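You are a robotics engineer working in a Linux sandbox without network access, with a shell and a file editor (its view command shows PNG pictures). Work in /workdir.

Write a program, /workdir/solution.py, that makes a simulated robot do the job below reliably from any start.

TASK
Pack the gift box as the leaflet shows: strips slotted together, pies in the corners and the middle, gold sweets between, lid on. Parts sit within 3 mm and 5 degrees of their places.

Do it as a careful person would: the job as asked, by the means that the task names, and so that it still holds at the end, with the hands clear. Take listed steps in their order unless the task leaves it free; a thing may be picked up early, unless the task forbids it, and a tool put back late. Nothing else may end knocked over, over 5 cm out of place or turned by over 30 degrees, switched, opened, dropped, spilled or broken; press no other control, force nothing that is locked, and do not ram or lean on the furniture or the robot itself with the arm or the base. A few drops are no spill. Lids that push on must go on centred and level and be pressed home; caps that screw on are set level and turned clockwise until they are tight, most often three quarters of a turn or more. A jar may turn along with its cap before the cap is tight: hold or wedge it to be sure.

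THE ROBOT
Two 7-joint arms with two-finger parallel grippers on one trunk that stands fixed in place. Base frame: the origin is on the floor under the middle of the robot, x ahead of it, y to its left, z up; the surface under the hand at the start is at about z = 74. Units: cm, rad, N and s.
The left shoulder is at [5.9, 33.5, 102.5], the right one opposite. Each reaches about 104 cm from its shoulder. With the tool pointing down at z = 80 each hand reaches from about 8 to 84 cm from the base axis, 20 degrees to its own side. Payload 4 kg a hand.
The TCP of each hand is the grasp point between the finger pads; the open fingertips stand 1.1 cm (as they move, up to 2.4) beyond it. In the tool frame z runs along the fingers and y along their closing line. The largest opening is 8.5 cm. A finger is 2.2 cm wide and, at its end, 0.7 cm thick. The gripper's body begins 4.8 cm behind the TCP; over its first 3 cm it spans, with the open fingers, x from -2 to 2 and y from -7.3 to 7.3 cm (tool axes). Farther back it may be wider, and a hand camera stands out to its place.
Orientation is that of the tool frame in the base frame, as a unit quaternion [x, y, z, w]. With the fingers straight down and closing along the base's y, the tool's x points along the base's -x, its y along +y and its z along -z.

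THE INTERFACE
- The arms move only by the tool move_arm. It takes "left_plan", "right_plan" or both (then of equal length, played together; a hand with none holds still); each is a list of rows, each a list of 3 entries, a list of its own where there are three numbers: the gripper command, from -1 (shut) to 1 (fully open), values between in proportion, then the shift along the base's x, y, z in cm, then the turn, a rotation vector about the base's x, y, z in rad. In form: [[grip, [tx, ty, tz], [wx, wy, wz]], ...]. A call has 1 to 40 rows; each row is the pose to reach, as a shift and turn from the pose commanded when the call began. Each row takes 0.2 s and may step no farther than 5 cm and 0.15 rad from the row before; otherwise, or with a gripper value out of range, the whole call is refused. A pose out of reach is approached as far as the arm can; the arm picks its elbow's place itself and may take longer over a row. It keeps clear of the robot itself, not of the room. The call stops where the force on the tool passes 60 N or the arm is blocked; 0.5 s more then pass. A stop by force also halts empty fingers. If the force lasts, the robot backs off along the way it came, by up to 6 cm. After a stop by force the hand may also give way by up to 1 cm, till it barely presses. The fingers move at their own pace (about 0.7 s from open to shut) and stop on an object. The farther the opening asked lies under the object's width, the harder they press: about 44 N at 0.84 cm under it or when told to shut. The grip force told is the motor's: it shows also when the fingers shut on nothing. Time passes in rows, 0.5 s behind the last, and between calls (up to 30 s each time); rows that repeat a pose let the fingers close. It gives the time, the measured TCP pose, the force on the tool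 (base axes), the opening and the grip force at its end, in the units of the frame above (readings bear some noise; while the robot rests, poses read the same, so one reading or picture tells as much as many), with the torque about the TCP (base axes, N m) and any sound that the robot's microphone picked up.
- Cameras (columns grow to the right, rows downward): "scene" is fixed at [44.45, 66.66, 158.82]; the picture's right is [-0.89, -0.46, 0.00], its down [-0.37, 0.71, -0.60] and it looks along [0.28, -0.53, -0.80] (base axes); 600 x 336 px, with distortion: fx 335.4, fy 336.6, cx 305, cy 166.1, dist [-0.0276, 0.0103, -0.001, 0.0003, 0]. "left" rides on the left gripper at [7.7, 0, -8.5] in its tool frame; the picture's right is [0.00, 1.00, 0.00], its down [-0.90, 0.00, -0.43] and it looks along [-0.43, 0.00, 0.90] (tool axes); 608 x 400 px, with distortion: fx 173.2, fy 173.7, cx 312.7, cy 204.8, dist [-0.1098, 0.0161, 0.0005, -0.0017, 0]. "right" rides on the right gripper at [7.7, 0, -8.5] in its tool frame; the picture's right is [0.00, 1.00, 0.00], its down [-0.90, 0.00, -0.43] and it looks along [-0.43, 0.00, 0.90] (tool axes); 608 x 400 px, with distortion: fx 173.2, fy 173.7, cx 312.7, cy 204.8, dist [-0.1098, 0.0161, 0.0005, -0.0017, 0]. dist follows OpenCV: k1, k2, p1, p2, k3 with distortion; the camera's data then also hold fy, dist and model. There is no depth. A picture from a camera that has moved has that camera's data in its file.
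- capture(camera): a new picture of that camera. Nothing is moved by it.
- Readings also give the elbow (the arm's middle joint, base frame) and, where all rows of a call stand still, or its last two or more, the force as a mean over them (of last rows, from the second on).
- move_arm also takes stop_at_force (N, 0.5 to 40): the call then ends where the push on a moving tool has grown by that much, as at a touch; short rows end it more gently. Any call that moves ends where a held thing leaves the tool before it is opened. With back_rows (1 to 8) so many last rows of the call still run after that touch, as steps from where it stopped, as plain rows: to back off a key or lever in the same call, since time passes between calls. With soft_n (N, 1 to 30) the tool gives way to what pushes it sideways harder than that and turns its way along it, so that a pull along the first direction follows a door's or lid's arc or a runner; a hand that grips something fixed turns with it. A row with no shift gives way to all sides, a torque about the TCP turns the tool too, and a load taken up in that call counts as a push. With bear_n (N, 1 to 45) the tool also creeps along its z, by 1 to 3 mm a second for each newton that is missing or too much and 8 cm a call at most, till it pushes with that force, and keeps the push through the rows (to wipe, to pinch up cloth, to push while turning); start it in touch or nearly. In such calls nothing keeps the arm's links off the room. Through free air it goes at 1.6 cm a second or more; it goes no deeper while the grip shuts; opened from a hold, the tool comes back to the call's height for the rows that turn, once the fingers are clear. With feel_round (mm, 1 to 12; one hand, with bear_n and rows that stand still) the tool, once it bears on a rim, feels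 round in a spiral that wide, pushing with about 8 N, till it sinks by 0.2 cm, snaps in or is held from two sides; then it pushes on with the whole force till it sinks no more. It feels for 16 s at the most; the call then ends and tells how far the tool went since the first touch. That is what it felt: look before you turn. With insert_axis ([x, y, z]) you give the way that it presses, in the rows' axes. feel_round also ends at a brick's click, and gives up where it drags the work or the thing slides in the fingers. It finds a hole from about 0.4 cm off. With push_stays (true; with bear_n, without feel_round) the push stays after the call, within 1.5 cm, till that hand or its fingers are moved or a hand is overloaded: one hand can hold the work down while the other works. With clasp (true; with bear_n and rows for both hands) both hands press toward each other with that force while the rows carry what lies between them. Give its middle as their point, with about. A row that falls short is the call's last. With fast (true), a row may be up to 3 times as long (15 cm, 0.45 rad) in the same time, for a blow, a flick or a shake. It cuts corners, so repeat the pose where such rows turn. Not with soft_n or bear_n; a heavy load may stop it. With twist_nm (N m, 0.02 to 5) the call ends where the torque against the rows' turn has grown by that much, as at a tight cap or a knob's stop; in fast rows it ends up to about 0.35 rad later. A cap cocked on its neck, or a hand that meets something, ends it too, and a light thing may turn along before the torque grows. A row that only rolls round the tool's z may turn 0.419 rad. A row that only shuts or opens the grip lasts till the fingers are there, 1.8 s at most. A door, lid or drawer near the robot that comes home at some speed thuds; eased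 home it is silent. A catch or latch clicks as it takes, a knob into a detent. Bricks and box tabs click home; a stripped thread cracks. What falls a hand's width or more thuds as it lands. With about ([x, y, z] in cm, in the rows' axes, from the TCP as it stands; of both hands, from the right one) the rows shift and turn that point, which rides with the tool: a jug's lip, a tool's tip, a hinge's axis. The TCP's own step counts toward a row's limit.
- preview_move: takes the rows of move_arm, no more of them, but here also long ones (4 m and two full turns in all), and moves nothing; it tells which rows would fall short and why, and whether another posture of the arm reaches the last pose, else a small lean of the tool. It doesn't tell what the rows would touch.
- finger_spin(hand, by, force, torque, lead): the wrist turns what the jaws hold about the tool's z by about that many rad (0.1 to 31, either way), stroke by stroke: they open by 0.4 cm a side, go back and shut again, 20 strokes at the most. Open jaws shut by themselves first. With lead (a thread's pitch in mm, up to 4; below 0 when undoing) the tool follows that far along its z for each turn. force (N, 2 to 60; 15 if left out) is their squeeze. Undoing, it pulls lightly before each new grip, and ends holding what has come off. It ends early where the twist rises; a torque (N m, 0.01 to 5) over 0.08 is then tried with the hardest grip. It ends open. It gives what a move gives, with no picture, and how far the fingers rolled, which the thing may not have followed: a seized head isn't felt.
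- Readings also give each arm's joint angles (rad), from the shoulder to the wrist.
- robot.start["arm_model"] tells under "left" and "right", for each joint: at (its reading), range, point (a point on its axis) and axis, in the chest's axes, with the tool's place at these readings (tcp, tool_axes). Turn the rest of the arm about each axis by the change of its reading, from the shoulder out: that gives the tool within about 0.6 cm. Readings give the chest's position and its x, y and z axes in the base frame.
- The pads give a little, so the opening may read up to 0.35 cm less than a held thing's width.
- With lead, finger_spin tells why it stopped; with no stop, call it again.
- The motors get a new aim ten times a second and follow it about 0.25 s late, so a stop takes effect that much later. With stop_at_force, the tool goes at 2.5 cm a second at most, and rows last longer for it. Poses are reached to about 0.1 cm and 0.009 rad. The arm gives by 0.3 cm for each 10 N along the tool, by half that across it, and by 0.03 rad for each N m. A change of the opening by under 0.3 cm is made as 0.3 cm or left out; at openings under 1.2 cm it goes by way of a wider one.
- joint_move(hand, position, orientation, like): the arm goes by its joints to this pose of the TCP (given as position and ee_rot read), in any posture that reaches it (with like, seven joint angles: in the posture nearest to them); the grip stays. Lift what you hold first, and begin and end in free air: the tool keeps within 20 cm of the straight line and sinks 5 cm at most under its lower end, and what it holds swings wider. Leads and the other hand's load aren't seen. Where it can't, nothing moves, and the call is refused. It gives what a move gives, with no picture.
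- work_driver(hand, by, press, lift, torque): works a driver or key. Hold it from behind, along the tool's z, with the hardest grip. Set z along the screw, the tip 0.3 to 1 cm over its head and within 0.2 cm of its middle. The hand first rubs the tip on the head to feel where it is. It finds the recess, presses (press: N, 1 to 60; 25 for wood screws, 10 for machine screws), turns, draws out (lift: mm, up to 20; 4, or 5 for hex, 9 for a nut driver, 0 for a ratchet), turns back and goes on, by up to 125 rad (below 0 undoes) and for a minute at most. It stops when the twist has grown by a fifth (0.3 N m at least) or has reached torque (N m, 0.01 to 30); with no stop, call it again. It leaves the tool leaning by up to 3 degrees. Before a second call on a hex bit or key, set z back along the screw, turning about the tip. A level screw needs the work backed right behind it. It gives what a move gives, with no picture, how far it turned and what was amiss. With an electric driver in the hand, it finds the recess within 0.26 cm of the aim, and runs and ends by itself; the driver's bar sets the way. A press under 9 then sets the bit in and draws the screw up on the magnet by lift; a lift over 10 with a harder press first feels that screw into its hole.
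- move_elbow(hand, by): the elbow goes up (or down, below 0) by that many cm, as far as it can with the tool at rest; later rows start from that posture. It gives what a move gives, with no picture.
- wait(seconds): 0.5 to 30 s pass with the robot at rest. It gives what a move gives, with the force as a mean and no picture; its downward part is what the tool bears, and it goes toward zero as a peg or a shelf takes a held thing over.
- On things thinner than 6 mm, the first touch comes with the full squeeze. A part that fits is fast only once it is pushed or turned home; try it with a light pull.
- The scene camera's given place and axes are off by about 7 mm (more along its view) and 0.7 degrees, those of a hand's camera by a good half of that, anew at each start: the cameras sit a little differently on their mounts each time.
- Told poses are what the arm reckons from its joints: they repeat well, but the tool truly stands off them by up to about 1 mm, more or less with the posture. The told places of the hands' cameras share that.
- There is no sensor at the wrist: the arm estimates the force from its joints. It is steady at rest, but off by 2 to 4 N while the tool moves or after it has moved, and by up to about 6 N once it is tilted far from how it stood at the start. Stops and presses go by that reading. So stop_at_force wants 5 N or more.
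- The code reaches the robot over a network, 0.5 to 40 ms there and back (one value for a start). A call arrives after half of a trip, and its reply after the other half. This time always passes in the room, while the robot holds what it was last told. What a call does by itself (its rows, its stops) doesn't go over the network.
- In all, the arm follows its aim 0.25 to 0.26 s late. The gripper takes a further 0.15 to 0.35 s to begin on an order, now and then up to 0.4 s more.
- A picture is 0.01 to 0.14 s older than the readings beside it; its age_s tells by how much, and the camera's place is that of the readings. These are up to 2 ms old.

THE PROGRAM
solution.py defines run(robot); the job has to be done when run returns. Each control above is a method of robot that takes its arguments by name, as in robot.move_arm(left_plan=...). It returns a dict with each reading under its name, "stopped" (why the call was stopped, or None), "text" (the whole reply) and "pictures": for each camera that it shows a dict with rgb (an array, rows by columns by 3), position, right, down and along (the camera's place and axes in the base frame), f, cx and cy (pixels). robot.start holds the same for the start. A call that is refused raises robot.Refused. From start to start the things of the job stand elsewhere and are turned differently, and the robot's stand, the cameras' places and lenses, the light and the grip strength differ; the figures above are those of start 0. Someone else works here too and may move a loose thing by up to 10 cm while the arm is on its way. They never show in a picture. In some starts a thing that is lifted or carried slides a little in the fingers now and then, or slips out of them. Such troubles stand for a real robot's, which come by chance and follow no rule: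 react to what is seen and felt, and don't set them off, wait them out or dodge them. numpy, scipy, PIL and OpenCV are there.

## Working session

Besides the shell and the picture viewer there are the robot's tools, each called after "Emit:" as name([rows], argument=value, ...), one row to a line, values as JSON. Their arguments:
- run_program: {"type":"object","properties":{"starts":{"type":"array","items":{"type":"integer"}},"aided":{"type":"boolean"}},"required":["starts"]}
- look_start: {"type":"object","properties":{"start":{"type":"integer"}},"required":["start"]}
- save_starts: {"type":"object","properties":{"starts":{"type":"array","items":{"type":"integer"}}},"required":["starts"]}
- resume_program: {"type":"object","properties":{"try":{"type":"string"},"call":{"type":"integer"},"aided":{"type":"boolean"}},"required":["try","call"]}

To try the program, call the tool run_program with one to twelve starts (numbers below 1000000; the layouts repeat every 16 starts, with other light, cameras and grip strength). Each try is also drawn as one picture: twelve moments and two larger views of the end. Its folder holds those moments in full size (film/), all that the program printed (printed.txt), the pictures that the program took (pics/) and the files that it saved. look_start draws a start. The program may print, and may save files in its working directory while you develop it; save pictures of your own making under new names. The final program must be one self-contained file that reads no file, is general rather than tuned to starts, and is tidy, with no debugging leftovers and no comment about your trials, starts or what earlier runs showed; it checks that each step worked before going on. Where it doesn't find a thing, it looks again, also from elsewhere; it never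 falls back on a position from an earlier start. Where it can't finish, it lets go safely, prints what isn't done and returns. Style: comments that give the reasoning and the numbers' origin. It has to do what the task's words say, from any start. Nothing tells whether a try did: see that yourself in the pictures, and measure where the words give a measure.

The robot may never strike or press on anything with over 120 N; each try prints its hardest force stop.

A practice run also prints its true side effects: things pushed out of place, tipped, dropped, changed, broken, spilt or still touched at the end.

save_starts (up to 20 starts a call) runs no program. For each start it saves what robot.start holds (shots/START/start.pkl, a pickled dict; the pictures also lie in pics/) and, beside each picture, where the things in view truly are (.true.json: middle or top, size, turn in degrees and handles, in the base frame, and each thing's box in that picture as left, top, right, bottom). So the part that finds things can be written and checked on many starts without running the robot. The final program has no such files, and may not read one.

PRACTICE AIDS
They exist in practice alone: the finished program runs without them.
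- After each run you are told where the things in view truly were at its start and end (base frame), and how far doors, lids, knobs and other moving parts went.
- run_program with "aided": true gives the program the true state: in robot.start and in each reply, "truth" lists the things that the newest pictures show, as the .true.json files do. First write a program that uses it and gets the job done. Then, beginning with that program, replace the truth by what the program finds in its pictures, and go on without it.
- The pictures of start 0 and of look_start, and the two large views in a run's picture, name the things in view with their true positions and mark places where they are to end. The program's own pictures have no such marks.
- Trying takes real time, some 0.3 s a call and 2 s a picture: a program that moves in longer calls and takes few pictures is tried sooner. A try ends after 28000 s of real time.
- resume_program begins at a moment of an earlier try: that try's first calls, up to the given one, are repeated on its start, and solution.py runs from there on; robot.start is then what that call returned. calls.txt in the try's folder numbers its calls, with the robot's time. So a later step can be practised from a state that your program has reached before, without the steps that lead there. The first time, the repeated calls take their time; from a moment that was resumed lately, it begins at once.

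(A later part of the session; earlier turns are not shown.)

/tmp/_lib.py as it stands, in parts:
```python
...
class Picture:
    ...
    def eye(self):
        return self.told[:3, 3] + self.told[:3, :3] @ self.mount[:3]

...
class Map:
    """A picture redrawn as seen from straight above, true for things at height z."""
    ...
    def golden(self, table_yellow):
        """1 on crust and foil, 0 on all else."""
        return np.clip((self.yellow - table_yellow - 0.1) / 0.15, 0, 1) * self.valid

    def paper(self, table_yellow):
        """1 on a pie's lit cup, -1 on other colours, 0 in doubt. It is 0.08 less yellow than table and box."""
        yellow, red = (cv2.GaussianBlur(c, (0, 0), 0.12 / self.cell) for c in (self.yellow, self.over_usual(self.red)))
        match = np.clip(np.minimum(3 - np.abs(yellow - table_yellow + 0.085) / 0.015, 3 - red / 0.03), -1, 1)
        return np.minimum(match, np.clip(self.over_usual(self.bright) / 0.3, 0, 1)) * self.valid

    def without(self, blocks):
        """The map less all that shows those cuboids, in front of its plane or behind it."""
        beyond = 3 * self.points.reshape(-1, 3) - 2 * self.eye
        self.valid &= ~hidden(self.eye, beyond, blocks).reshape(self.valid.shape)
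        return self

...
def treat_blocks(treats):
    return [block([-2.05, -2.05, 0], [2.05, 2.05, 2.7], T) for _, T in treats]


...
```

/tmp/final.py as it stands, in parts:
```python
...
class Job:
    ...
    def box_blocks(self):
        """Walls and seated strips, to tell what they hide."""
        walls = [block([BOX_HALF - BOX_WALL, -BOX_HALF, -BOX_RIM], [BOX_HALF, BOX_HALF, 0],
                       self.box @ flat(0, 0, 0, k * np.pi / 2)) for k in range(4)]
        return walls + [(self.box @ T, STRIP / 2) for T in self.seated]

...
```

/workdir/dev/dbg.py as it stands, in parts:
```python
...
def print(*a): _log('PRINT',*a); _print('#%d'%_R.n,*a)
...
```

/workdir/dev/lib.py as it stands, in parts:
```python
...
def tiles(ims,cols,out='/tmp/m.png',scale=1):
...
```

```bash
cd /workdir && cat src/p5_job.py src/p9_whole.py
```

```text
# ---- The job -----------------------------------------------------------------------
CARRY = 9.5                       # TCP over the table at which anything held passes over the box
HANDS_APART = 5.5                 # along a strip that both hold: their bodies are 4 cm thick
OVER = BOX_RIM - BOX_FLOOR + 1.0  # a part this far over its seat clears the rim, even if it slides a little


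def squared(T, yaw, period=np.pi / 2):
    """The same place, named by the one of its equal turns that is nearest to yaw."""
    own = heading(T[:3, 0])
    return T @ flat(0, 0, 0, yaw + wrap(own - yaw, period) - own)


def within(T, square, half):
    return np.abs(apply(inverse(square), T[:3, 3])[:2]).max() < half


class Cell:
    """One of the nine compartments, at (i, j) from the middle one."""

    def __init__(self, i, j):
        self.middle = np.array([i, j, 0]) * 2 * GROOVE + Z * (BOX_FLOOR - BOX_RIM)
        self.kind = "sweet" if (i + j) % 2 else "pie"
        self.corner = bool(i and j)
        # The fingers close across the line to the box's middle, which keeps them off the walls;
        # in the middle cell along a diagonal, where there is most room.
        self.yaw = np.arctan2(j, i) if i or j else np.pi / 4
        self.filled = self.centred = False


class Job:
    def __init__(self, robot):
        self.robot, self.reading = robot, robot.start
        self.left, self.right = self.hands = Hand(self, "left", 1), Hand(self, "right", -1)
        self.table = 74.0  # as told; the touch on the box's floor refines it
        self.box = self.lid = self.slate = self.rack = self.ground = None
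        self.strips, self.treats = [], []  # poses of those still to be packed
        self.seated = []                   # strips in the box, in its frame
        self.lost_at = None                # where a part went missing, until that is seen to
        self.taken_from = None             # where the last strip was picked up
        self.tried = []                    # grips already tried on a fallen part
        self.yellow = self.firmness = self.watched = None
        self.closed = False
        self.cells = [Cell(i, j) for i, j in ((1, 1), (1, -1), (-1, 1), (-1, -1), (0, 0),
                                              (1, 0), (0, 1), (0, -1), (-1, 0))]

    # -- Looking

    def look(self, hand=None):
        """A picture from that hand's camera, or from the scene camera."""
        name = hand.name if hand else "scene"
        data = self.robot.capture(camera=name)["pictures"][name]
        blocks = [b for h in self.hands for b in hand_blocks(h.tool, h.opening * (h.opening > 1), h is hand)]
        picture = Picture(data, hand.mount if hand else np.zeros(6), blocks)
        picture.camera = name
        return picture

    def other(self, hand):
        return self.right if hand is self.left else self.left

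    def park(self, hand):
        """Out of the other hand's way and off the wall; the camera stands out by 11 cm."""
        y = max(hand.side * max(25, hand.side * self.box[1, 3] + 32), self.ground.right_edge + 16)
        goal = hand.twisted(np.array([40, y, self.table + 24]), 25 * DEG)
        if gap(hand.tool, goal) > 3:
            hand.travel(goal, self.table + 14)

    def tuck_elbow(self):
        """The table has a wall on its right, and the arms do not keep clear of the room by
        themselves. With the third joint positive the right elbow leans inwards, and stays so."""
        hand = self.right
        if hand.read("joint angles")[2] < 0:
            self.look_out(self.left)
            point = np.array([48, -20, self.table + 29])
            goal = tool_pose(point, hand.azimuth(point) + 20 * DEG)
            self.reading = self.robot.joint_move(hand=hand.name, position=point.tolist(),
                                                 orientation=Rotation.from_matrix(goal[:3, :3]).as_quat().tolist(),
                                                 like=[0.9, 0.4, 1.0, 1.6, -0.4, 1.2, -2.4])
            hand.aim, hand.way = hand.tool, hand.free_way()

    def look_out(self, hand, x=48, y=20, pitch=22 * DEG):
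        """A picture of the whole table from high up."""
        hand.asked = hand.asked if hand.holding else 8.5
        hand.travel(hand.twisted(np.array([x, y * hand.side, self.table + 29]), 5 * DEG, pitch), self.table + 14)
        return self.look(hand)

    def look_at(self, hand, point, height=14, twist=30 * DEG):
        """A picture from over the point; where that is out of reach, the hand leans towards it."""
        hand.asked = hand.asked if hand.holding else 8.5
        upright = hand.twisted(np.array([*point[:2], self.table + height]), twist) @ pose(-4 * X)
        outward = along(hand.azimuth(point))
        for lean in np.arange(0, 50, 5) * DEG:
            goal = pose(upright[:3, 3] - np.tan(lean) * (height - 2) * outward,
                        turn(np.cross(outward, Z) * lean) @ upright[:3, :3])
            if hand.stretch(goal) < REACH[1]:
                break
        hand.travel(hand.drawn_in(goal), self.table + CARRY + 2)
        return self.look(hand)

    def seek(self, what, hand, near, find, picture=None):
        """What find(picture, half) makes of the first view that shows the thing: the picture at
        hand, then from over where it was, then the whole table through each camera."""
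        views = [(lambda: picture, 25)] if picture else []
        views += [(lambda: self.look_at(hand, near), 25), (lambda: self.look_at(hand, near, 24, 80 * DEG), 35),
                  (lambda: self.look_out(hand), 55), (self.look, 55)]
        for view, half in views:
            found = find(view(), half)
            if found:
                return found
        raise Trouble(f"{what} is not to be seen")

    def box_blocks(self):
        """Walls and seated strips, to tell what they hide."""
        walls = [block([BOX_HALF - BOX_WALL, -BOX_HALF, -BOX_RIM], [BOX_HALF, BOX_HALF, 0],
                       self.box @ flat(0, 0, 0, k * np.pi / 2)) for k in range(4)]
        return walls + [(self.box @ T, STRIP / 2) for T in self.seated]

    def all_blocks(self):
        """Everything that a finger could meet, but for pies and sweets. The rack is a plate of
        11 by 13.2 cm with a comb, 1 cm wide, along each of its long sides."""
        rack = at_height(self.rack, self.table)
        return self.box_blocks() + [(T, STRIP / 2) for T in self.strips] + [
            block([0, -99, 0], [199, 99, self.table]),
            block([-BOX_HALF, -BOX_HALF, -BOX_RIM], [BOX_HALF, BOX_HALF, BOX_FLOOR - BOX_RIM], self.box),
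            block([-BOX_HALF, -BOX_HALF, -LID_TOP], [BOX_HALF, BOX_HALF, 0], self.lid),
            block([-KNOB_RADIUS, -KNOB_RADIUS, 0], [KNOB_RADIUS, KNOB_RADIUS, KNOB_HEIGHT], self.lid),
            block([-SLATE_HALF, -SLATE_HALF, -SLATE_TOP], [SLATE_HALF, SLATE_HALF, 0], self.slate),
            block([-5.5, -6.6, 0], [5.5, 6.6, RACK_SEAT], rack),
            block([-5.5, -6.6, 0], [-4.5, 6.6, RACK_COMB], rack), block([4.5, -6.6, 0], [5.5, 6.6, RACK_COMB], rack)]

    def see_box(self, hand, picture, blocks=()):
        """Measure the box anew; tells whether it stood where it was thought to."""
        # Until the camera is calibrated, its own error shows as height and lean of the box.
        # A narrow search comes first, as a wide one may take the foot of a wall for its rim.
        freedom, reaches = (UPRIGHT, (0.35, 0.8)) if hand.mount.any() else ((1, 1, 1, 0.2, 0.2, 1), (1.3,))
        fit = max((Fit(box_outline, self.box, [picture], freedom, reach, blocks) for reach in reaches), key=lambda f: f.share)
        if trusted([fit], 70):
            self.box = flat(*fit.T[:2, 3], self.table + BOX_RIM, heading(fit.T[:3, 0]))
            return True
        near = self.box[:3, 3]
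        fit = self.seek("the box", hand, near, lambda p, half: trusted(find_box(p, near, half, self.table)), picture)
        self.box = at_height(squared(fit.T, heading(self.box[:3, 0])), self.table + BOX_RIM)
        return False

    def loose_strips(self, picture, near, half):
        found = find_strips(picture, near, half, self.table + RACK_SEAT + STRIP[2] / 2)
        return [f for f in found if gap(f.T, self.lid) > 11 and gap(f.T, self.box) > 9
                and self.ground.headroom(f.T[:3, 3]) > 2]

    def floor_under(self, T):
        """Height of what a treat would stand on there: the box's floor, the slate or the table."""
        for thing, half, height in ((self.box, BOX_HALF, BOX_FLOOR), (self.slate, SLATE_HALF + 0.5, SLATE_TOP)):
            if within(T, thing, half):
                return self.table + height
        return self.table

    def loose_treats(self, picture, near, half):
        """(kind, pose) of pies and sweets outside the box, each at the height of what it stands on."""
        found = []
        for kind, fit in find_treats(picture, near, half, self.table + SLATE_TOP, self.yellow[picture.camera]):
            if self.floor_under(fit.T) == self.table:
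                fit = Fit(TREAT_OUTLINE[kind], at_height(fit.T, self.table), [picture], SLIDING, 1.0)
            if not within(fit.T, self.box, BOX_HALF) and self.ground.headroom(fit.T[:3, 3]) > 1:
                found.append((kind, fit.T))
        return found

    def survey(self):
        """Find everything roughly, and map the table."""
        middle = np.array([68.0, 5.0, 0])
        for shift, pitch in ((0, 22), (8, 12), (-5, 35)):
            pictures = [self.look_out(h, 48 + shift, 22, pitch * DEG) for h in self.hands] + [self.look()]

            def best(find, z):
                return trusted(sorted((f for p in pictures[:2] for f in find(p, middle, 50, z)), key=lambda f: -f.count)
                               + find(pictures[2], middle, 50, z))

            fits = (best(find_box, self.table), best(find_lid, self.table + LID_TOP),
                    best(find_slate, self.table + SLATE_TOP))
            if all(fits):
                break
        else:
            raise Trouble("box, lid and slate are not all to be seen")
        self.box, self.lid, self.slate = (at_height(squared(f.T, 0), self.table + z)
                                          for f, z in zip(fits, (BOX_RIM, LID_TOP, SLATE_TOP)))
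        self.ground = Ground(pictures, self.table, [self.box, self.lid])
        self.yellow = dict(zip(("left", "right", "scene"), self.ground.yellow))
        self.treats = self.loose_treats(pictures[1], self.slate[:3, 3], 25)
        near = self.lid[:3, 3] - 20 * X
        fits = self.seek("the strips", self.left, near, lambda p, half: self.loose_strips(p, near, half + 5), pictures[0])
        self.note_strips([f.T for f in fits])

    def note_strips(self, strips):
        """The rack is hard to see, but while it is full it lies under the strips' common middle."""
        self.strips = strips
        if self.rack is None or len(strips) == 4:
            self.rack = pose(np.mean([T[:3, 3] for T in strips], 0), strips[0][:3, :3])

    # -- Bringing the box within reach

    def taken(self, box=True, lid=True):
        """The cells of the map where nothing can be put."""
        things = [(self.slate, SLATE_HALF), (self.rack, (9, 7.5))] + [(T, 2.5) for _, T in self.treats]
        things += [(self.box, BOX_HALF)] * box + [(self.lid, BOX_HALF)] * lid
        return np.any([~self.ground.top] + [self.ground.covered(T, half) for T, half in things], 0)

    def box_strain(self, point):
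        """By how many cm a box there would miss the zone where both hands can work upright in it.
        The right one goes to cells 8 cm from its middle; a camera stands out 11 cm further."""
        left, right = (np.linalg.norm(point[:2] - h.shoulder[:2]) for h in self.hands)
        return (max(0, right - 62.5) + max(0, left - 66) + max(0, 40 - min(left, right))
                + max(0, 18 - self.ground.headroom(point)))

    def box_shift(self):
        """The shortest free straight pull that brings the box best into that zone."""
        inner = self.ground.points[self.taken(box=False) & ~self.ground.covered(self.box, BOX_HALF + 0.7)]
        local = (inner - self.box[:2, 3]) @ self.box[:2, :2]
        local = local[np.abs(local).max(1) < 42]
        options = [(self.box_strain(self.box[:3, 3]), np.zeros(3))]
        for angle in np.arange(0, 360, 5) * DEG:
            for length in np.arange(1, 30):
                shift = length * along(angle)
                room = np.abs(local - shift[:2] @ self.box[:2, :2]).max(1).min(initial=99) - BOX_HALF
                if room < 0.6:
                    break
                point = self.box[:3, 3] + shift
                # The zone is tried 1 cm further out too, so that the box ends well inside it.
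                strain = self.box_strain(point) + 0.3 * self.box_strain(point + X)
                options.append((strain + 0.02 * length + 0.2 * max(0, 2 - room), shift))
        return min(options, key=lambda o: o[0])[1]

    def wall_grips(self, hand):
        """Tool poses that pinch a wall between its grooves, 1.1 cm deep."""
        for k, offset, flip, pitch in itertools.product(range(4), (0, 5.6, -5.6), (1, -1), (0, 15, -15, 30, -30)):
            side = self.box @ flat(0, 0, 0, k * np.pi / 2)
            T = side @ tool_pose([BOX_HALF - BOX_WALL / 2, offset, 1.3], flip * np.pi / 2, pitch * DEG)
            yield hand.awkwardness(raised(T, 4)) + 0.05 * abs(offset) + 0.02 * abs(pitch), T

    def fetch_box(self):
        """Pull the box over the table, by a wall, until both hands can work in it."""
        for _ in range(4):
            shift = self.box_shift() if self.box_strain(self.box[:3, 3]) > 0.5 else np.zeros(3)
            if np.linalg.norm(shift) < 1.5:
                return
            _, grip, hand = min(((cost + hand.awkwardness(pose(shift) @ T) + 0.01 * hand.stretch(T), T, hand)
                                 for hand in self.hands if not hand.holding for cost, T in self.wall_grips(hand)),
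                                key=lambda o: o[0])
            self.park(self.other(hand))
            on_box = inverse(self.box) @ grip
            hand.asked = 3.4
            hand.travel(hand.drawn_in(raised(grip, 5)), self.table + CARRY)
            if not self.see_box(hand, self.look(hand)):
                continue
            hand.move(raised(self.box @ on_box, 2))
            if hand.lower((self.box @ on_box)[2, 3], step=0.4) > 0.3:
                hand.move(raised(hand.aim, 4))
                continue
            hand.grip(0)
            if abs(hand.opening - BOX_WALL) < 0.3:
                hand.feel(shift, force=15, step=0.8)
                self.box = at_height(flat(*(hand.tool @ inverse(on_box))[:3, 3], heading(self.box[:3, 0])), self.box[2, 3])
            hand.grip(2.5)
            hand.move(hand.drawn_in(raised(hand.aim, 6)))
            self.see_box(hand, self.look(hand))

    # -- Calibration

    def touch_floor(self):
        """The height of the table, from touching the box's floor with shut fingers."""
        hand = self.right
        self.park(self.left)
        for _ in range(3):
            hand.asked = 0
            hand.travel(hand.twisted(self.box[:3, 3] + 7 * Z, 25 * DEG), self.table + CARRY)
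            if self.see_box(hand, self.look(hand)):
                floor = self.table + BOX_FLOOR + tip_length(0)
                hand.lower(floor + 1.2, step=0.5)
                touched = hand.lower(floor - 1.5, force=5, step=0.15)
                error = hand.tool[2, 3] - floor
                # Newtons per cm of asked squeeze: the full force comes at 0.84 cm, and
                # empty jaws show three quarters of it.
                self.firmness = hand.read("grasp_force") / 0.75 / 0.84
                hand.move(raised(hand.aim, 7))
                if touched and abs(error) < 1.5:
                    self.table += error
                    self.box, self.lid, self.slate = (raised(T, error) for T in (self.box, self.lid, self.slate))
                    return
        raise Trouble("the floor of the box could not be touched")

    def calibrate(self, hand):
        """Find the camera's true place on the hand: only with that do views of the box from
        different sides, heights and leans agree on where it stands."""
        self.park(self.other(hand))
        hand.asked = 8.5
        views = ((20, 15, 0, 3), (65, 11, 15, 0), (110, 17, -15, 3), (155, 12, 0, 0), (200, 14, 15, -2))
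        pictures = []
        for twist, height, pitch, ahead in views + views[-2::-1] + views[1:]:
            goal = hand.twisted(np.array([*self.box[:2, 3], self.table + height]), twist * DEG, pitch * DEG)
            goal = hand.drawn_in(goal @ pose(-ahead * X))
            if hand.awkwardness(goal, twist * DEG) > 1.5:
                continue
            hand.travel(goal, self.table + CARRY)
            picture = self.look(hand)
            fit = Fit(box_outline, self.box, [picture], (1, 1, 1, 0.2, 0.2, 1), 1.5)
            if not trusted([fit]):
                self.see_box(hand, picture)
                pictures = []  # the box was moved
                continue
            pictures.append(picture)
            if len(pictures) >= len(views):
                for reach in (1.5, 0.5):
                    fit = Fit(box_outline, self.box if reach > 1 else fit.T, pictures, reach=reach, mount=hand.mount)
                if fit.share > 0.85:
                    self.box = fit.T
                    return
                hand.mount[:] = 0
                pictures.pop(0)
        raise Trouble(f"the views of the {hand.name} camera do not agree")
    # -- The whole

    def back_off(self, hand):
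        """Straight up to a safe height, with the load if it is still there."""
        if hand.tool[2, 3] < self.table + CARRY:
            if not hand.still_holds():
                hand.release(min(max(hand.asked, hand.opening + 0.4), 8.5))
            hand.move(hand.drawn_in(at_height(hand.aim, self.table + CARRY), 73), 2)

    def attempt(self, what, step, tries=6):
        """Do a step; after a trouble, back off and do it again from what is then found."""
        for k in range(tries):
            try:
                for hand in self.hands * (k > 0):
                    self.back_off(hand)
                return step()
            except (Trouble, self.robot.Refused) as trouble:
                print(f"{what}: {trouble}")
        raise Trouble(f"gave up on {what}")

    def let_go(self):
        """Put back whatever is held, and lift both hands clear."""
        for hand in self.hands:
            if hand.still_holds():
                hand.travel(raised(hand.source, 3), self.table + CARRY, 3)
                hand.lower(hand.source[2, 3], force=5)
                hand.release(min(hand.opening + 0.8, 8.5))
            self.back_off(hand)

    def do(self):
        self.attempt("the elbow", self.tuck_elbow, 2)
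        self.attempt("the survey", self.survey, 2)
        self.attempt("the box", self.fetch_box)
        self.attempt("the table's height", self.touch_floor, 3)
        for hand in (self.right, self.left):
            self.attempt("a camera", lambda: self.calibrate(hand), 3)
        z = BOX_FLOOR + STRIP[2] / 2 - BOX_RIM
        for groove in (flat(GROOVE, 0, z, np.pi / 2), flat(-GROOVE, 0, z, np.pi / 2),
                       flat(0, -GROOVE, z), flat(0, GROOVE, z)):
            self.attempt("a strip", lambda: self.pack_strip(groove), 8)
        self.attempt("the box", self.fetch_box)
        self.pack_treats()
        self.attempt("the box", self.post_watch)
        self.attempt("the lid", self.close_box, 8)
        self.closed = True
        for hand in self.hands:
            self.attempt("the hands", lambda: self.park(hand))

    def report(self):
        missing = {"strips": 4 - len(self.seated), "lid": int(not self.closed)}
        for kind in TREAT_HEIGHT:
            missing[kind + "s"] = sum(cell.kind == kind and not cell.centred for cell in self.cells)
        left = ", ".join(f"{what} ({count})" for what, count in missing.items() if count)
        return "Not in place: " + left if left else "The box is packed and closed."


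def run(robot):
    job = Job(robot)
    for step in (job.do, lambda: job.attempt("letting go", job.let_go, 3)):
        try:
            step()
        except Trouble as trouble:
            print(trouble)
    print(job.report())
```

```bash
cd /workdir && cat dev/ft.py dev/drop.py dev/state.py dev/dbg.py dev/rp.py dev/L.sh dev/ed.py
```

```text
# offline: redo every seek_fallen_treat of the runs with the present source; ft.py runs/.. [-s to show]
exec(open('/workdir/dev/rp.py').read()); exec(open('/workdir/dev/ov.py').read()); exec(build(['p4','p5','p6','p7','p8','p9']))
import re
ims=[]; lim=int(os.environ.get('N',99)); only=[int(x) for x in os.environ.get('K','').split()]
for run in [a for a in sys.argv[1:] if a[0]!='-']:
    S=shots(run[5:]); log=open(run+'/log.txt').read().split('\n'); rec=pickle.load(open(run+'/rec.pkl','rb')); caps=[]; n=0; seen=set()
    sl=[t for _,_,o in rec for t in o.get('truth') or [] if 'slate' in t['name']][0]
    for l in log:
        if l.startswith('>> take_stock'): caps=[]
        if 'capture' in l and l.startswith('   #'): caps.append(int(l.split()[0][1:]))
        if re.match(r'PRINT   (pie|sweet|none)',l) and n<lim and (not only or caps[-1] in only):
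            n+=1; ps=[S[k] for k in caps[2:]]; hi=[p for p in ps if p.st['tool'][2,3]>p.st['table']+15]; lo=[p for p in ps if p not in hi]; st=ps[-1].st
            ts=list({tuple(np.round(t['centre'],1)):t for k in caps for t in S[k].truth if 'pie' in t['name'] or 'sweet' in t['name']}.values())
            j=Job.__new__(Job); vars(j).update(st); j.slate=flat(*sl['centre'][:2],j.table+.8,sl['yaw']*DEG); ty=st['yellow']['right']
            at=apply(([p for p in lo if p.st['tool'][2,3]>j.table+10.3] or hi)[-1].st['tool'],4*X); t=max(ts,key=lambda t:(t['tilt']>3)*50-np.linalg.norm(t['centre'][:2]-at[:2]))
            key=(t['tilt'],*np.round(t['centre']))
            if key in seen and '-a' not in sys.argv: continue
            seen.add(key)
            oth=[('pie' if 'pie' in u['name'] else 'sweet',flat(*u['centre'][:2],u['centre'][2]-1.33,heading(j.box[:3,0]))) for u in ts if np.linalg.norm(np.subtract(u['centre'],t['centre']))>1.5]
            known=treat_blocks(oth)+[(j.lid,np.array([9.5,9.5,1]))]+[(raised(T,h[2]),h*[1,1,0]+.15) for T,h in j.box_blocks()[:4]]
            al=lambda P:(P[...,0]>30)&(P[...,0]<78)
            sps=[(sp,find_strays.info) for sp in find_strays(hi,(j.slate+j.box)[:3,3]/2,39,j.table,ty,known,al)]
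            s='%s #%d %s tilt %d spots '%(run[-2:],caps[-1],t['name'][-5:],t['tilt'])+' '.join('%.2f/%.1f'%(v,np.linalg.norm(sp-t['centre'])) for sp,v in sps)
            groups=[]
            for p in lo:
                if p.st['tool'][2,3]>j.table+10.3: groups.append([])
                groups[-1].append(p)
            for g in groups:
                c=apply(g[0].st['tool'],4*X); c[2]=j.table+2.5; sp=min([x for x,_ in sps if np.linalg.norm((x-c)[:2])<3] or [c],key=lambda x:np.linalg.norm(x-c))
                r=fit_fallen_treat(g,sp,ty,oth,j.box_blocks(),j.floor_under); s+=' | n%d '%len(g)+str(np.round(fit_fallen_treat.info,1).tolist())
                if r: s+=' %s est %.0f err %s'%(r[0],np.degrees(np.arccos(r[1][2,2])),(apply(r[1],1.33*Z)-t['centre']).round(2).tolist()); ims+=(overlay(g,*r)+[np.zeros((1,1,3))]*5)[:5]
            print(s)
if '-s' in sys.argv: tiles(ims,10)

# test harness: open the fingers part way through the next level carry, as a slip would
_DROPS=[]
_send0=Hand.send
def _send(self,steps,**o):
    if _DROPS and self.holding and not o and np.hypot(*steps[-1][0][:2])>8 and abs(steps[-1][0][2])<3 and _ARMED:
        f=_DROPS.pop(0); _ARMED.clear()
        if f is None: return _send0(self,steps)
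        k=min(int(f*len(steps)),len(steps)-1); g0=2*self.asked/8.5-1; g1=2*(self.opening+1.0)/8.5-1
        steps=steps[:k+2]+[steps[min(k+1,len(steps)-1)]]*2; start=self.aim
        self.job.reading=self.job.robot.move_arm(**{self.name+'_plan':[[float(g1 if i>=k-1 else g0),s.tolist(),w.tolist()] for i,(s,w) in enumerate(steps)]})
        self.aim=self.tool; self.wait(); _send0(self,[(np.zeros(3),np.zeros(3))]); print('DROP',f,_f(self.tool[:3,3]))
        self.check_load(); return 'left the tool'
    return _send0(self,steps,**o)
Hand.send=_send; _ARMED=[]
_GROOVES=[flat(x,y,BOX_FLOOR+STRIP[2]/2-BOX_RIM,a) for x,y,a in((GROOVE,0,np.pi/2),(-GROOVE,0,np.pi/2),(0,-GROOVE,0),(0,GROOVE,0))]
def _strips(robot):
    job=_restore(robot)
    for g in _GROOVES[len(job.seated):]:
        _ARMED[:]=[1]; job.attempt('a strip',lambda: job.pack_strip(g),4); print('seated',len(job.seated))
    job.park(job.right); job.look_at(job.left,job.box[:3,3],11,70*DEG)
def _treat_drops(robot):
    "drop each treat once, without recovery, and tell how they lie"
    job=_restore(robot)
    for cell in job.cells:
        if not _DROPS: break
        _ARMED[:]=[1]
        try: job.fill(cell)
        except Trouble as t: print(t)
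        job.back_off(job.right); job.look(job.right); at=job.right.tool[:3,3]; job.lost_at=None
        ts=[t for t in _R.last_truth if cell.kind in t['name']]; t=min(ts,key=lambda t:np.linalg.norm(t['centre'][:2]-at[:2]))
        print('  ->',cell.kind,'hand in box',_f(apply(inverse(job.box),at)[:2]),'lies',_f(apply(inverse(job.box),t['centre'])+[0,0,4.2]),'tilt',t['tilt'])
    job.look_at(job.right,job.box[:3,3],14,70*DEG)
_sft=Job.seek_fallen_treat
def _sf(self):
    r=_sft(self)
    if r:
        ts=[t for n,k,o in _REC[-10:] for t in o.get('truth') or [] if 'pie' in t['name'] or 'sweet' in t['name']]; c=apply(r[1],1.33*Z)
        t=min(ts,key=lambda t:np.linalg.norm(t['centre']-c))
        print(' ',r[0],'box',np.round(apply(inverse(self.box),t['centre'])+[0,0,4.2],1).tolist(),'tilt %d est %.0f err %.2f'%(t['tilt'],np.degrees(np.arccos(r[1][2,2])),np.linalg.norm(t['centre']-c)))
        _log('  INFO',_f(fit_fallen_treat.info))
    else: print('  none')
    return r
Job.seek_fallen_treat=_sf
def _treats(robot):
    job=_restore(robot)
    for cell in job.cells:
        if not _DROPS: break
        if not cell.centred: _ARMED[:]=[1]; job.attempt('a '+cell.kind,lambda: job.fill(cell),4)
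    job.take_stock()
# usage: state.py run call -> /tmp/state.py, which defines _restore(robot) giving the Job as it was after that call
import sys,zlib,base64
exec(open('/workdir/dev/rp.py').read())
run,call=sys.argv[1],int(sys.argv[2]); cache=f'/workdir/runs/{run}/state{call}.py'
if not os.path.exists(cache):
    ns={'__name__':'x'}; exec(open(f'/workdir/runs/{run}/solution.py').read(),ns); R=Replay(run); R.rec=R.rec[:call+1]; J=[]
    i0=ns['Job'].__init__
    def init(self,r): J.append(self); i0(self,r)
    ns['Job'].__init__=init; ns['_print']=lambda *a:None
    try: ns['run'](R)
    except SystemExit: pass
    j=J[0]; skip=('robot','reading','left','right','hands','ground','cells')
    st=dict(job={k:v for k,v in vars(j).items() if k not in skip and not k.startswith('_')},ground={k:v for k,v in vars(j.ground).items() if k!='points'},filled=[c.filled for c in j.cells],
            hands=[{k:v for k,v in vars(h).items() if k!='job' and not callable(v)} for h in j.hands])
    open(cache,'w').write('_ST=%r\n'%base64.b64encode(zlib.compress(pickle.dumps(st))))
open('/tmp/state.py','w').write(open(cache).read()+'''
def _restore(robot):
    import zlib,base64
    st=_pk.loads(zlib.decompress(base64.b64decode(_ST))); j=Job(robot); vars(j).update(st['job'])
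    j.ground=Ground.__new__(Ground); vars(j.ground).update(st['ground']); a=np.arange(-65,65+1e-6,.5); j.ground.points=np.stack(np.meshgrid(a+65,a,indexing='ij'),-1)
    for c,f in zip(j.cells,st['filled']): c.filled=f
    for h,d in zip(j.hands,st['hands']): vars(h).update(d); h.aim=h.tool
    return j
''')


# ---------------- development logging (not part of the final program) ----------------
import pickle as _pk, traceback as _tb, time as _tm
_LOG=[]; _REC=[]
def _f(v): return np.array2string(np.asarray(v,float),precision=2,suppress_small=True,separator=',',max_line_width=400).replace(' ','')
def _log(*a): _LOG.append(' '.join(str(x) for x in a))
class _Rob:
    def __init__(s,r): s.r=r; s.start=r.start; s.Refused=r.Refused; s.truth={}; s.n=0; s.rec('start',{},r.start)
    def rec(s,name,kw,out):
        o={k:v for k,v in out.items() if k!='pictures'}
        o['pictures']={c:dict(p,rgb=cv2.imencode('.png',np.asarray(p['rgb']))[1]) for c,p in out.get('pictures',{}).items()}
        _REC.append((name,kw,o)); s.last_truth=out.get('truth') or []
    def __getattr__(s,name):
        def call(**kw):
            out=getattr(s.r,name)(**kw); s.n+=1; s.rec(name,kw,out)
            if 'leant' in out.get('text',''): print([l for l in out['text'].split('\n') if 'leant' in l])
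            if name=='move_arm':
                h='left' if 'left_plan' in kw else 'right'; rows=kw[h+'_plan']
                _log('   #%d t%.0f'%(s.n,out['time']),h[0],len(rows),_f(rows[-1][1]),'->',_f(out[h+'_position']),'w%.2f/%.2f'%((rows[-1][0]+1)*4.25,out[h+'_grip_width']),'g%.1f'%out[h+'_grasp_force'],'F',_f(out[h+'_wrist_force']),'j7 %.2f'%out[h+'_joint angles'][6],'e',np.round(out[h+'_elbow']).astype(int).tolist(),out['stopped'] or '',*[f'{k}={out[k]}' for k in out if 'sound' in k or 'heard' in k])
            elif name=='capture': _log('   #%d'%s.n,'capture',kw['camera'])
            else: _log('   #%d'%s.n,name)
            return out
        return call
_fit0=Fit.__init__
def _fit(self,outline,guess,pictures,*a,**k):
    _fit0(self,outline,guess,pictures,*a,**k)
    import sys
    who=sys._getframe(1).f_code.co_name
    if who.startswith('find_') or who.startswith('<') or who=='loose_treats' or not hasattr(self,'step'): return
    nm={box_outline:'wooden',lid_outline:'lid',strip_outline:'card',TREAT_OUTLINE['pie']:'pie',TREAT_OUTLINE['sweet']:'sweet'}.get(outline,'?')
    ts=[t for t in _R.last_truth if nm in t['name']]; e=''
    if ts:
        t=min(ts,key=lambda t:np.linalg.norm(np.array(t['centre'][:2])-self.T[:2,3]))
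        e='TRUE-est %s tilt %s'%(_f(np.array(t['centre'])-self.T[:3,3]-[0,0,{'wooden':-2.1,'lid':.5,'card':0,'pie':1.35,'sweet':1.3}[nm]]),t.get('tilt'))
    _log('  FIT',who,nm,'n%d s%.2f'%(self.count,self.share),_f(self.T[:3,3]),'step',_f(self.step*[1,1,1,57,57,57,1]),e,('mount '+_f(k['mount']*[1,1,1,57,57,57])) if 'mount' in k else '')
Fit.__init__=_fit
def _wrap(name):
    f=getattr(Job,name)
    def g(self,*a,**k):
        _log('>>',name,'#%d'%_R.n); return f(self,*a,**k)
    setattr(Job,name,g)
for _n in [n for n in vars(Job) if n.split('_')[0] in('pick','place','calibrate','fetch','touch','survey','seek','let','mend','rescue','relay','centre','take','press','post','close','hand','right','stand')]: _wrap(_n)
_LOOKS={}; _look0=Job.look
def _look(self,hand=None):
    import copy
    p=_look0(self,hand)
    if hand and hand.holding and _R.last_truth:
        t=min(_R.last_truth,key=lambda t:np.linalg.norm(np.array(t.get('centre',[0,0,0]))-hand.tool[:3,3]))
        _log('  INHAND',t['name'],_f(apply(inverse(hand.tool),t['centre'])),'tilt',t.get('tilt'),'turn',t.get('yaw'))
    _LOOKS[_R.n]=copy.deepcopy(dict(cam=p.camera,mount=p.mount,blocks=p.blocks,box=self.box,lid=self.lid,seated=self.seated,table=self.table,tool=hand and hand.tool,opening=hand and hand.opening,yellow=getattr(self,'yellow',None)))
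    return p
Job.look=_look
_run=run; _print=print
def print(*a): _log('PRINT',*a); _print('#%d'%_R.n,*a)
def run(robot):
    global _R
    _R=_Rob(robot); t0=_tm.time()
    try: _run(_R)
    except Exception: _log(_tb.format_exc()); _print(_tb.format_exc()[-900:])
    _print('calls',_R.n,'real %.0f'%(_tm.time()-t0))
    if type(robot).__name__!='Replay':
        open('log.txt','w').write('\n'.join(_LOG)+'\n'); _pk.dump(_REC,open('rec.pkl','wb')); _pk.dump(_LOOKS,open('looks.pkl','wb'))
# offline: replay a run with its own solution.py, collect pictures with the job's state
import sys,pickle,os,copy
exec(open('/workdir/dev/lib.py').read())
class Replay:
    class Refused(Exception): pass
    def __init__(s,run):
        s.rec=pickle.load(open(f'/workdir/runs/{run}/rec.pkl','rb')); s.i=0; s.start=s.dec(s.rec[0][2])
    def dec(s,o):
        o=dict(o); o['pictures']={c:dict(p,rgb=cv2.imdecode(p['rgb'],1)) for c,p in o['pictures'].items()}; return o
    def __getattr__(s,name):
        def call(**kw):
            s.i+=1
            if s.i>=len(s.rec): raise SystemExit
            n,k,o=s.rec[s.i]; assert n==name,(s.i,n,name); return s.dec(o)
        return call
def shots(run):
    """dict call -> Picture with .st (job state)"""
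    f=f'/workdir/runs/{run}/looks.pkl'
    rec=pickle.load(open(f'/workdir/runs/{run}/rec.pkl','rb'))
    if not os.path.exists(f):
        ns={'__name__':'x'}; exec(open(f'/workdir/runs/{run}/solution.py').read(),ns); L={}; R=Replay(run); l0=ns['Job'].look
        def look(self,hand=None):
            p=l0(self,hand)
            L[R.i]=copy.deepcopy(dict(cam=p.camera,mount=p.mount,blocks=p.blocks,box=self.box,lid=self.lid,seated=self.seated,table=self.table,tool=hand and hand.tool,opening=hand and hand.opening,yellow=getattr(self,'yellow',None)))
            return p
        ns['Job'].look=look; ns['_print']=lambda *a:None
        try: ns['run'](R)
        except SystemExit: pass
        pickle.dump(L,open(f,'wb'))
    L=pickle.load(open(f,'rb')); out={}
    for i,st in L.items():
        d=rec[i][2]['pictures'][st['cam']]; p=Picture(dict(d,rgb=cv2.imdecode(d['rgb'],1)),st['mount'],st['blocks']); p.st=st; p.camera=st['cam']; p.truth=rec[i][2].get('truth') or []; p.i=i; out[i]=p
    return out
#!/bin/bash
# usage: L.sh run from to [grep]
cat /workdir/runs/$1/log.txt | sed 's/ e \[[^]]*\]//; s/the force on the tool changed.*/FORCE/; s/(right hand)//; s/(left hand)//; s/; the commanded.*//; s/ j7 [-0-9.]*//; s/the held thing left the tool/LEFT/; s/stopped in row/@/; s/,0\.,0\.,0\.,/,,/; s/TRUE-est/E/' | cut -c1-${W:-150} | awk -v a=$2 -v b=$3 '{ if (match($0,/^ +#[0-9]+/)) n=substr($1,2)+0; if (n>=a && n<=b) print }' | grep -v -E '>> seek|capture$|capture (left|right)|wait$' | grep -E "${4:-.}"
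def sub(f,a,b,n=1):
    f='/workdir/src/'+[g for g in __import__('os').listdir('/workdir/src') if g.startswith(f)][0] if len(f)==2 else f
    s=open(f).read(); assert a in s,(f,a); open(f,'w').write(s.replace(a,b) if n==0 else s.replace(a,b,n))
def cut(f,a,b,new):
    "replace from a up to (not including) b"
    f='/workdir/src/'+[g for g in __import__('os').listdir('/workdir/src') if g.startswith(f)][0] if len(f)==2 else f
    s=open(f).read(); i=s.index(a); j=s.index(b,i) if b else len(s); open(f,'w').write(s[:i]+new+s[j:])
```

```bash
cd /workdir && cat dev/ov.py dev/lib.py; time python3 dev/ft.py runs/031_start25 -a 2>&1 | cut -c1-260
```

```text
def overlay(ps,kind,T):
    out=[]
    for p in ps:
        c=p.project(apply(T,[[0,0,1.4]]))[0]; h=3.5*p.focal[0]/np.linalg.norm(T[:3,3]-p.eye); a=np.linspace(-h,h,150)
        im=np.clip(p.sample(np.stack(np.meshgrid(c[0]+a,c[1]+a),-1))*1.4,0,255).astype(np.uint8).copy()
        for prof,col in ((TREAT_SHAPE[kind],(0,255,0)),(PIE_CUP if kind=='pie' else [(1.4,0)],(0,128,255))):
            uv=(p.project(apply(T,turned(prof,24)))-c+h)/(2*h)*149; cv2.polylines(im,[cv2.convexHull((uv*16).astype(np.int32))],True,col,1,shift=4)
        out.append(im)
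    return out
import sys,pickle,glob,json,time
sys.path.insert(0,'/workdir/dev')
def build(parts):
    return ''.join(open(f).read() for p in parts for f in sorted(glob.glob(f'/workdir/src/{p}*.py')))
exec(compile(build(['p0','p1','p2','p3']),'/tmp/_lib.py','exec')); open('/tmp/_lib.py','w').write(build(['p0','p1','p2','p3']))
RUNS={i:'011_start%d'%i for i in (1,2,3,4,5,6,8,9,10,11,12,13)}; RUNS[7]='010_start7'
def camT(n,c):
    _s=pickle.load(open(f'/workdir/shots/{n}/start.pkl','rb'))
    return inverse(pose(_s[c+'_position'],Rotation.from_quat(_s[c+'_ee_rot']).as_matrix()))@Picture(_s['pictures'][c],np.zeros(6),[]).told
def start_truth(i):
    T={}
    for f in glob.glob(f'/workdir/shots/{i}/**/*.true.json',recursive=True):
        J=json.load(open(f)); J=J.get('things',J) if isinstance(J,dict) else J
        for t in J: T[(t['name'],tuple(np.round(t['centre'][:2],0)))]=t
    return list(T.values())
def old(run,widths={},mounts=None):
    mounts=mounts or {c:np.zeros(6) for c in('left','right','scene')}; out=[]
    for k,(t,c,r) in enumerate(pickle.load(open(f'/workdir/runs/{run}/shots.pkl','rb'))):
        p=Picture(r['pictures'][c],mounts[c],[]); p.tag=t; p.cam=c; p.truth=r.get('truth',[])
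        if c!='scene':
            p.tool=p.told@inverse(camT(int(run.split('start')[1]),c)); p.w=widths.get(k,5.0 if (run[:3] in('010','011') and k in(13,14,15)) else 8.5); p.blocks=hand_blocks(p.tool,p.w,True)
        out.append(p)
    return out
def tiles(ims,cols,out='/tmp/m.png',scale=1):
    h=max(i.shape[0] for i in ims); w=max(i.shape[1] for i in ims)
    M=np.zeros(((len(ims)+cols-1)//cols*h,cols*w,3),np.uint8)
    for k,im in enumerate(ims):
        im=np.clip(im,0,255).astype(np.uint8)
        if im.ndim==2: im=np.dstack([im]*3)
        M[k//cols*h:k//cols*h+im.shape[0],k%cols*w:k%cols*w+im.shape[1]]=im
    if scale!=1: M=cv2.resize(M,None,fx=scale,fy=scale,interpolation=cv2.INTER_AREA if scale<1 else cv2.INTER_CUBIC)
    cv2.imwrite(out,M[...,::-1])
def calib(S,cam,ks):
    P=[S[k] for k in ks]; f=find_box(P[-1],[66,8],25,74)[0]
    P=[p for p in P if Fit(box_outline,f.T,[p],[1,1,1,0,0,1],1.2).share>.75]
    T=f.T.copy(); T[2,3]=78.2
    for r in (1.2,.5): f=Fit(box_outline,T,P,[1,1,0,0,0,1],r,mount=P[0].mount); T=f.T
    return f,len(P)
def draw(p,f,scale=3,pad=12):
    for (q,local,uv,n,real,ids) in f.seen:
        if q is p: break
    else: return np.zeros((10,10,3))
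    m=p.project(apply(f.T,local)); lo=np.maximum(m.min(0).astype(int)-pad,0); hi=m.max(0).astype(int)+pad
    im=cv2.resize(np.ascontiguousarray(p.rgb[lo[1]:hi[1],lo[0]:hi[0]]),None,fx=scale,fy=scale,interpolation=cv2.INTER_CUBIC).clip(0,255).astype(np.uint8)
    for a,b,r in zip(m,uv,real):
        cv2.circle(im,tuple(((a-lo+.5)*scale).astype(int).tolist()),1,(0,255,0) if r and np.linalg.norm(a-b)<3 else (0,0,255),-1)
    return im[::-1,::-1]
/tmp/_lib.py:601: RuntimeWarning: Mean of empty slice.
  fit_fallen_treat.info += (crust.mean(),)  # DEV
numpy/_core/_methods.py:144: RuntimeWarning: invalid value encountered in divide
  ret = ret.dtype.type(ret / rcount)
25 #43 e pie tilt 0 spots 0.23/0.3 0.11/29.5 0.10/26.5 | n5 [10.6, 10.7, 2.0, 74.7] pie est 0 err [0.01, 0.02, -0.09]
25 #114 e pie tilt 0 spots 0.23/0.2 0.11/33.4 0.10/30.2 | n5 [11.0, 11.0, 2.7, 74.0] pie est 0 err [0.01, 0.08, -0.09]
25 #183 e pie tilt 139 spots 0.16/0.2 0.06/31.1 0.06/13.8 | n4 [0.0, 0.0, 140.0, 74.3, 1.0]
25 #202 e pie tilt 139 spots 0.15/0.9 0.07/32.3 0.07/35.8 | n4 [0.0, 0.0, 35.0, 75.1, nan]
25 #221 e pie tilt 139 spots 0.15/0.9 0.07/32.0 0.06/36.1 | n4 [0.0, 0.0, 32.8, 75.1, 0.6]
25 #241 e pie tilt 139 spots 0.15/0.9 0.07/32.0 0.06/36.1 | n4 [0.0, 0.0, 90.0, 75.1, 0.3]
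25 #261 e pie tilt 139 spots 0.15/0.2 0.07/33.2 | n4 [0.0, 0.0, 31.0, 75.1, 0.2]
25 #280 e pie tilt 139 spots 0.15/0.9 0.07/33.2 0.05/14.8 | n4 [0.0, 0.0, 55.1, 74.3, 0.2]
25 #299 e pie tilt 139 spots 0.15/0.2 0.07/32.0 0.06/35.4 | n4 [0.0, 0.0, 95.6, 75.2, 0.6]
25 #318 e pie tilt 139 spots 0.15/0.2 0.07/32.0 0.07/36.1 | n4 [0.0, 0.0, 35.0, 75.1, nan]
25 #340 e pie tilt 139 spots 0.15/0.9 0.07/33.2 0.05/14.8 | n4 [0.0, 0.0, 154.5, 74.3, 0.9]
25 #359 e pie tilt 139 spots 0.15/0.2 0.07/33.2 | n4 [0.0, 0.0, 82.9, 75.1, 1.0]
25 #378 e pie tilt 139 spots 0.15/0.2 0.07/32.0 0.06/35.7 | n4 [0.0, 0.0, 104.8, 75.1, 0.3]
25 #398 e pie tilt 139 spots 0.15/0.2 0.07/32.0 0.06/36.1 | n4 [0.0, 0.0, 42.6, 75.1, 0.7]
25 #417 e pie tilt 139 spots 0.15/0.2 0.07/31.9 0.06/36.1 | n4 [0.0, 0.0, 61.1, 75.1, 0.6]
25 #437 e pie tilt 139 spots 0.15/0.2 0.07/33.2 | n4 [0.0, 0.0, 35.0, 75.1, nan]
25 #457 e pie tilt 139 spots 0.15/0.2 0.07/33.2 | n4 [0.0, 0.0, 73.9, 75.1, 0.8]
25 #476 e pie tilt 139 spots 0.15/0.2 0.07/32.0 0.06/35.8 | n4 [0.0, 0.0, 35.0, 75.1, nan]
25 #497 e pie tilt 139 spots 0.15/0.8 0.07/32.0 0.06/36.1 | n4 [0.0, 0.0, 49.2, 75.1, 0.5]
25 #517 e pie tilt 139 spots 0.15/0.2 0.07/32.0 0.06/36.1 | n4 [0.0, 0.0, 128.8, 74.3, 0.7]
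25 #536 e pie tilt 139 spots 0.15/0.2 0.07/33.2 0.05/15.7 | n4 [0.0, 0.0, 35.0, 75.1, nan]
25 #555 e pie tilt 139 spots 0.15/0.2 0.07/32.0 0.06/35.4 | n4 [0.0, 0.0, 35.0, 74.3, nan]
25 #575 e pie tilt 139 spots 0.15/0.2 0.07/32.3 0.06/35.8 | n4 [0.0, 0.0, 26.8, 75.1, 0.8]
25 #594 e pie tilt 139 spots 0.15/0.2 0.07/33.2 | n4 [0.0, 0.0, 35.0, 75.1, nan]
25 #614 e pie tilt 139 spots 0.15/0.2 0.07/31.9 0.06/36.1 | n4 [0.0, 0.0, 90.0, 75.1, 0.2]
25 #634 e pie tilt 139 spots 0.15/0.2 0.07/32.0 0.06/35.8 | n4 [0.0, 0.0, 75.1, 75.1, nan]
25 #655 e pie tilt 139 spots 0.15/0.8 0.07/31.9 0.06/36.1 | n4 [0.0, 0.0, 57.4, 75.1, 0.7]
25 #675 e pie tilt 139 spots 0.15/0.2 0.07/32.0 0.06/36.1 | n4 [0.0, 0.0, 104.0, 75.1, 0.6]
25 #694 e pie tilt 139 spots 0.15/0.9 0.07/32.0 0.06/35.8 | n4 [0.0, 0.0, 24.7, 75.1, 0.8]
25 #713 e pie tilt 139 spots 0.15/0.2 0.07/32.0 0.07/35.8 | n4 [0.0, 0.0, 44.2, 74.3, 0.3]
25 #733 e pie tilt 139 spots 0.15/0.2 0.07/32.0 0.06/36.1 | n4 [0.0, 0.0, 55.1, 75.1, nan]
25 #753 e pie tilt 139 spots 0.15/0.9 0.07/32.3 0.06/35.8 | n4 [0.0, 0.0, 97.1, 75.1, 0.8]
25 #772 e pie tilt 139 spots 0.15/0.2 0.07/33.2 | n4 [0.0, 0.0, 35.0, 75.1, nan]
25 #791 e pie tilt 139 spots 0.15/0.9 0.07/32.3 0.06/36.1 | n4 [0.0, 0.0, 124.9, 75.1, 0.1]
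real	1m8.630s
user	1m35.543s
sys	0m1.087s
```

```bash
cd /workdir && cat src/p1_geom.py | sed -n 1,145p
```

```text
# ---- Geometry: a pose is a 4 x 4 matrix --------------------------------------------
def pose(position, rotation=np.eye(3)):
    T = np.eye(4)
    T[:3, :3], T[:3, 3] = rotation, position
    return T


def turn(vector):
    return Rotation.from_rotvec(vector).as_matrix()


def flat(x, y, z, yaw=0.0):
    return pose([x, y, z], turn(Z * yaw))


def nudge(T, step):
    """T shifted and turned by a 6-vector that is given in its own axes."""
    return T @ pose(step[:3], turn(step[3:]))


def apply(T, points):
    return np.asarray(points, float) @ T[:3, :3].T + T[:3, 3]


def inverse(T):
    return pose(-T[:3, :3].T @ T[:3, 3], T[:3, :3].T)


def heading(vector):
    return np.arctan2(vector[1], vector[0])


def wrap(angle, period=2 * np.pi):
    return (angle + period / 2) % period - period / 2


def unit(v):
    return v / np.maximum(np.linalg.norm(v, axis=-1, keepdims=True), 1e-9)


def along(angle):
    return np.array([np.cos(angle), np.sin(angle), 0.0])


def tip_length(opening):
    """How far the fingertips stand beyond the TCP: they swing on links 5.7 cm long.
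    Gives 1.08 open, 2.26 at 4 cm and 2.41 shut, as touching the table does."""
    return np.sqrt(5.715 ** 2 - (opening / 2 - 0.54) ** 2) - 3.27


def block(low, high, T=np.eye(4)):
    """A cuboid as (pose of its middle, half sizes)."""
    low, high = np.array(low, float), np.array(high, float)
    return T @ pose((low + high) / 2), np.abs(high - low) / 2


def hand_blocks(tool, opening, own):
    """Cuboids that cover a gripper, to tell what it hides from a camera."""
    y, tip = opening / 2, tip_length(opening)
    blocks = [block([-3.8, -4.4, -15], [3.8, 4.4, -6.4], tool)]
    for side in (1, -1):
        swing = np.arctan2(-side * (y - 0.54), tip + 3.27)
        link = tool @ pose([0, side * 1.27, -7.8], turn(X * swing))
        blocks += [block([-1.25, side * (y - 0.02), tip - 3.9], [1.25, side * (y + 0.9), tip], tool),
                   block([-1.5, side * (y + 0.1), tip - 5.3], [1.5, side * (y + 1.6), tip - 1], tool),
                   block([-1.4, side * (y + 0.5), -9], [1.4, side * (y + 3.4), tip - 4], tool),
                   block([-1.2, side * 2.0, -9.5], [1.2, side * 7.5, tip - 6.5], tool),
                   block([-2.0, -0.7, 0], [2.0, 0.7, 6.4], link)]
    if not own:  # wrist and camera
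        blocks += [block([-6, -6, -38], [6, 6, -13], tool), block([3, -3, -14], [11, 3, -7.5], tool)]
    return blocks


def hand_skin(opening):
    """Points on those sides of a hand that could meet something below it, in the tool frame. A finger
    is 2.2 by 0.7 cm for its last 0.5 cm; above that a link, 1.5 cm wide, makes it 1.35 thick.
    Then come the gripper's body, the wrist and the camera."""
    fingers = [[x * half, side * (opening / 2 + y * thick), tip_length(opening) - back]
               for back, half, thick in ((0, 1.1, 0.7), (0.55, 0.75, 1.35), (2.2, 1.1, 1.5), (4.0, 1.4, 3.0), (7.0, 2.0, 4.5))
               for x in np.linspace(-1, 1, 10) for y in np.linspace(0, 1, 6) for side in (1, -1)]
    body = [[x, y, z] for x, z in ((-3.8, -6.4), (3.8, -6.4), (-3.8, -9), (-4.7, -12), (7, -7.5), (9, -7.5), (11, -7.5))
            for y in np.linspace(-3.5, 3.5, 15)]
    return np.array(fingers + body)


def sunk(points, blocks, margin):
    """How far the points would have to rise to be above all those level cuboids."""
    depths = [half[2] - q[(np.abs(q[:, :2]) < half[:2] + margin).all(1), 2]
              for q, half in ((apply(inverse(T), points), half) for T, half in blocks)]
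    return np.concatenate(depths).max(initial=-9)


def hidden(eye, points, blocks):
    """Which points lie behind one of the cuboids, seen from eye."""
    out = np.zeros(len(points), bool)
    for T, half in blocks:
        start = (eye - T[:3, 3]) @ T[:3, :3]
        way = (points - eye) @ T[:3, :3]
        way[np.abs(way) < 1e-9] = 1e-9
        a, b = (-half - start) / way, (half - start) / way
        enter, leave = np.minimum(a, b).max(1), np.maximum(a, b).min(1)
        out |= (enter < leave) & (enter < 1) & (leave > 0)
    return out


class Picture:
    """One picture with its camera. mount is the camera's error of place and axes; it is
    shared with the hand, so that calibration improves older pictures too."""

    def __init__(self, data, mount, blocks):
        self.rgb = np.asarray(data["rgb"], np.float32)
        u, _, vt = np.linalg.svd(np.array([data["right"], data["down"], data["along"]], float).T)
        self.told = pose(data["position"], u @ vt)
        self.focal = np.array([data["f"], data.get("fy", data["f"])], float)
        self.centre = np.array([data["cx"], data["cy"]], float)
        self.dist = np.array(data.get("dist", np.zeros(5)), float)
        self.mount, self.blocks = mount, blocks

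    @property
    def eye(self):
        return self.told[:3, 3] + self.told[:3, :3] @ self.mount[:3]

    def project(self, points, mount=None):
        T = nudge(self.told, self.mount if mount is None else mount)
        q = (points - T[:3, 3]) @ T[:3, :3]
        x, y = (q[..., :2] / np.maximum(q[..., 2:], 0.05)).T
        k1, k2, p1, p2, k3 = self.dist
        r2 = x * x + y * y
        gain = 1 + r2 * (k1 + r2 * (k2 + r2 * k3))
        bent = [x * gain + 2 * p1 * x * y + p2 * (r2 + 2 * x * x),
                y * gain + p1 * (r2 + 2 * y * y) + 2 * p2 * x * y]
        return np.stack(bent).T * self.focal + self.centre

    def sees(self, points, others=()):
        uv = self.project(points)
        ahead = unit(points - self.eye) @ self.told[:3, 2] > 0.3
        seen = ahead & (uv > 4).all(1) & (uv < np.array(self.rgb.shape[1::-1]) - 5).all(1)
        seen[seen] = ~hidden(self.eye, points[seen], self.blocks + list(others))
        return seen

    def sample(self, uv):
        uv = np.clip(uv, -9, 9999).astype(np.float32)
        return cv2.remap(self.rgb, uv[..., 0], uv[..., 1], cv2.INTER_CUBIC, borderMode=cv2.BORDER_REPLICATE)
```

```bash
cd /workdir && sed "s/            known=treat_blocks/            print(t['centre'],[(k,T[:3,3].round(1).tolist()) for k,T in oth],j.box[:3,3]); known=treat_blocks/" dev/ft.py > /tmp/ft2.py && cat >> /tmp/ft2.py <<'E'
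print(sp, ty, [ (p.i,p.eye.round(1).tolist()) for p in g])
maps = [Map(p, sp, 6, sp[2], 0.08, blocks=j.box_blocks() + treat_blocks(oth)) for p in g]
ims=[m.rgb for m in maps]+[m.valid*255 for m in maps]
maps = [m.without(treat_blocks(oth)) for m in maps]
ims+=[m.valid*255 for m in maps]+[m.golden(ty)*255 for m in maps]+[m.paper(ty)*127+127 for m in maps]
tiles(ims,len(g)*2)
E
K=183 python3 /tmp/ft2.py runs/031_start25 -a 2>&1 | cut -c1-600
```

```text
[43.0, 17.1, 76.3] [('pie', [47.3, 10.0, 74.6]), ('sweet', [56.6, -16.9, 74.8]), ('pie', [46.4, -16.3, 74.9]), ('sweet', [52.4, -1.3, 74.8]), ('pie', [51.2, -21.7, 74.9]), ('sweet', [57.2, -6.7, 74.8]), ('pie', [48.6, 21.3, 74.6]), ('sweet', [61.9, -12.1, 74.8])] [42.32799812 16.25637339 78.18056901]
25 #183 e pie tilt 139 spots 0.16/0.2 0.06/31.1 0.06/13.8 | n4 [0.0, 0.0, 140.0, 74.3, 1.0]
[47.24359802 20.24228372 76.48056901] 0.2147994 [(177, [46.4, 15.7, 92.6]), (179, [31.2, 16.7, 91.8]), (181, [49.1, 26.2, 91.7]), (183, [51.9, 4.3, 91.7])]
```

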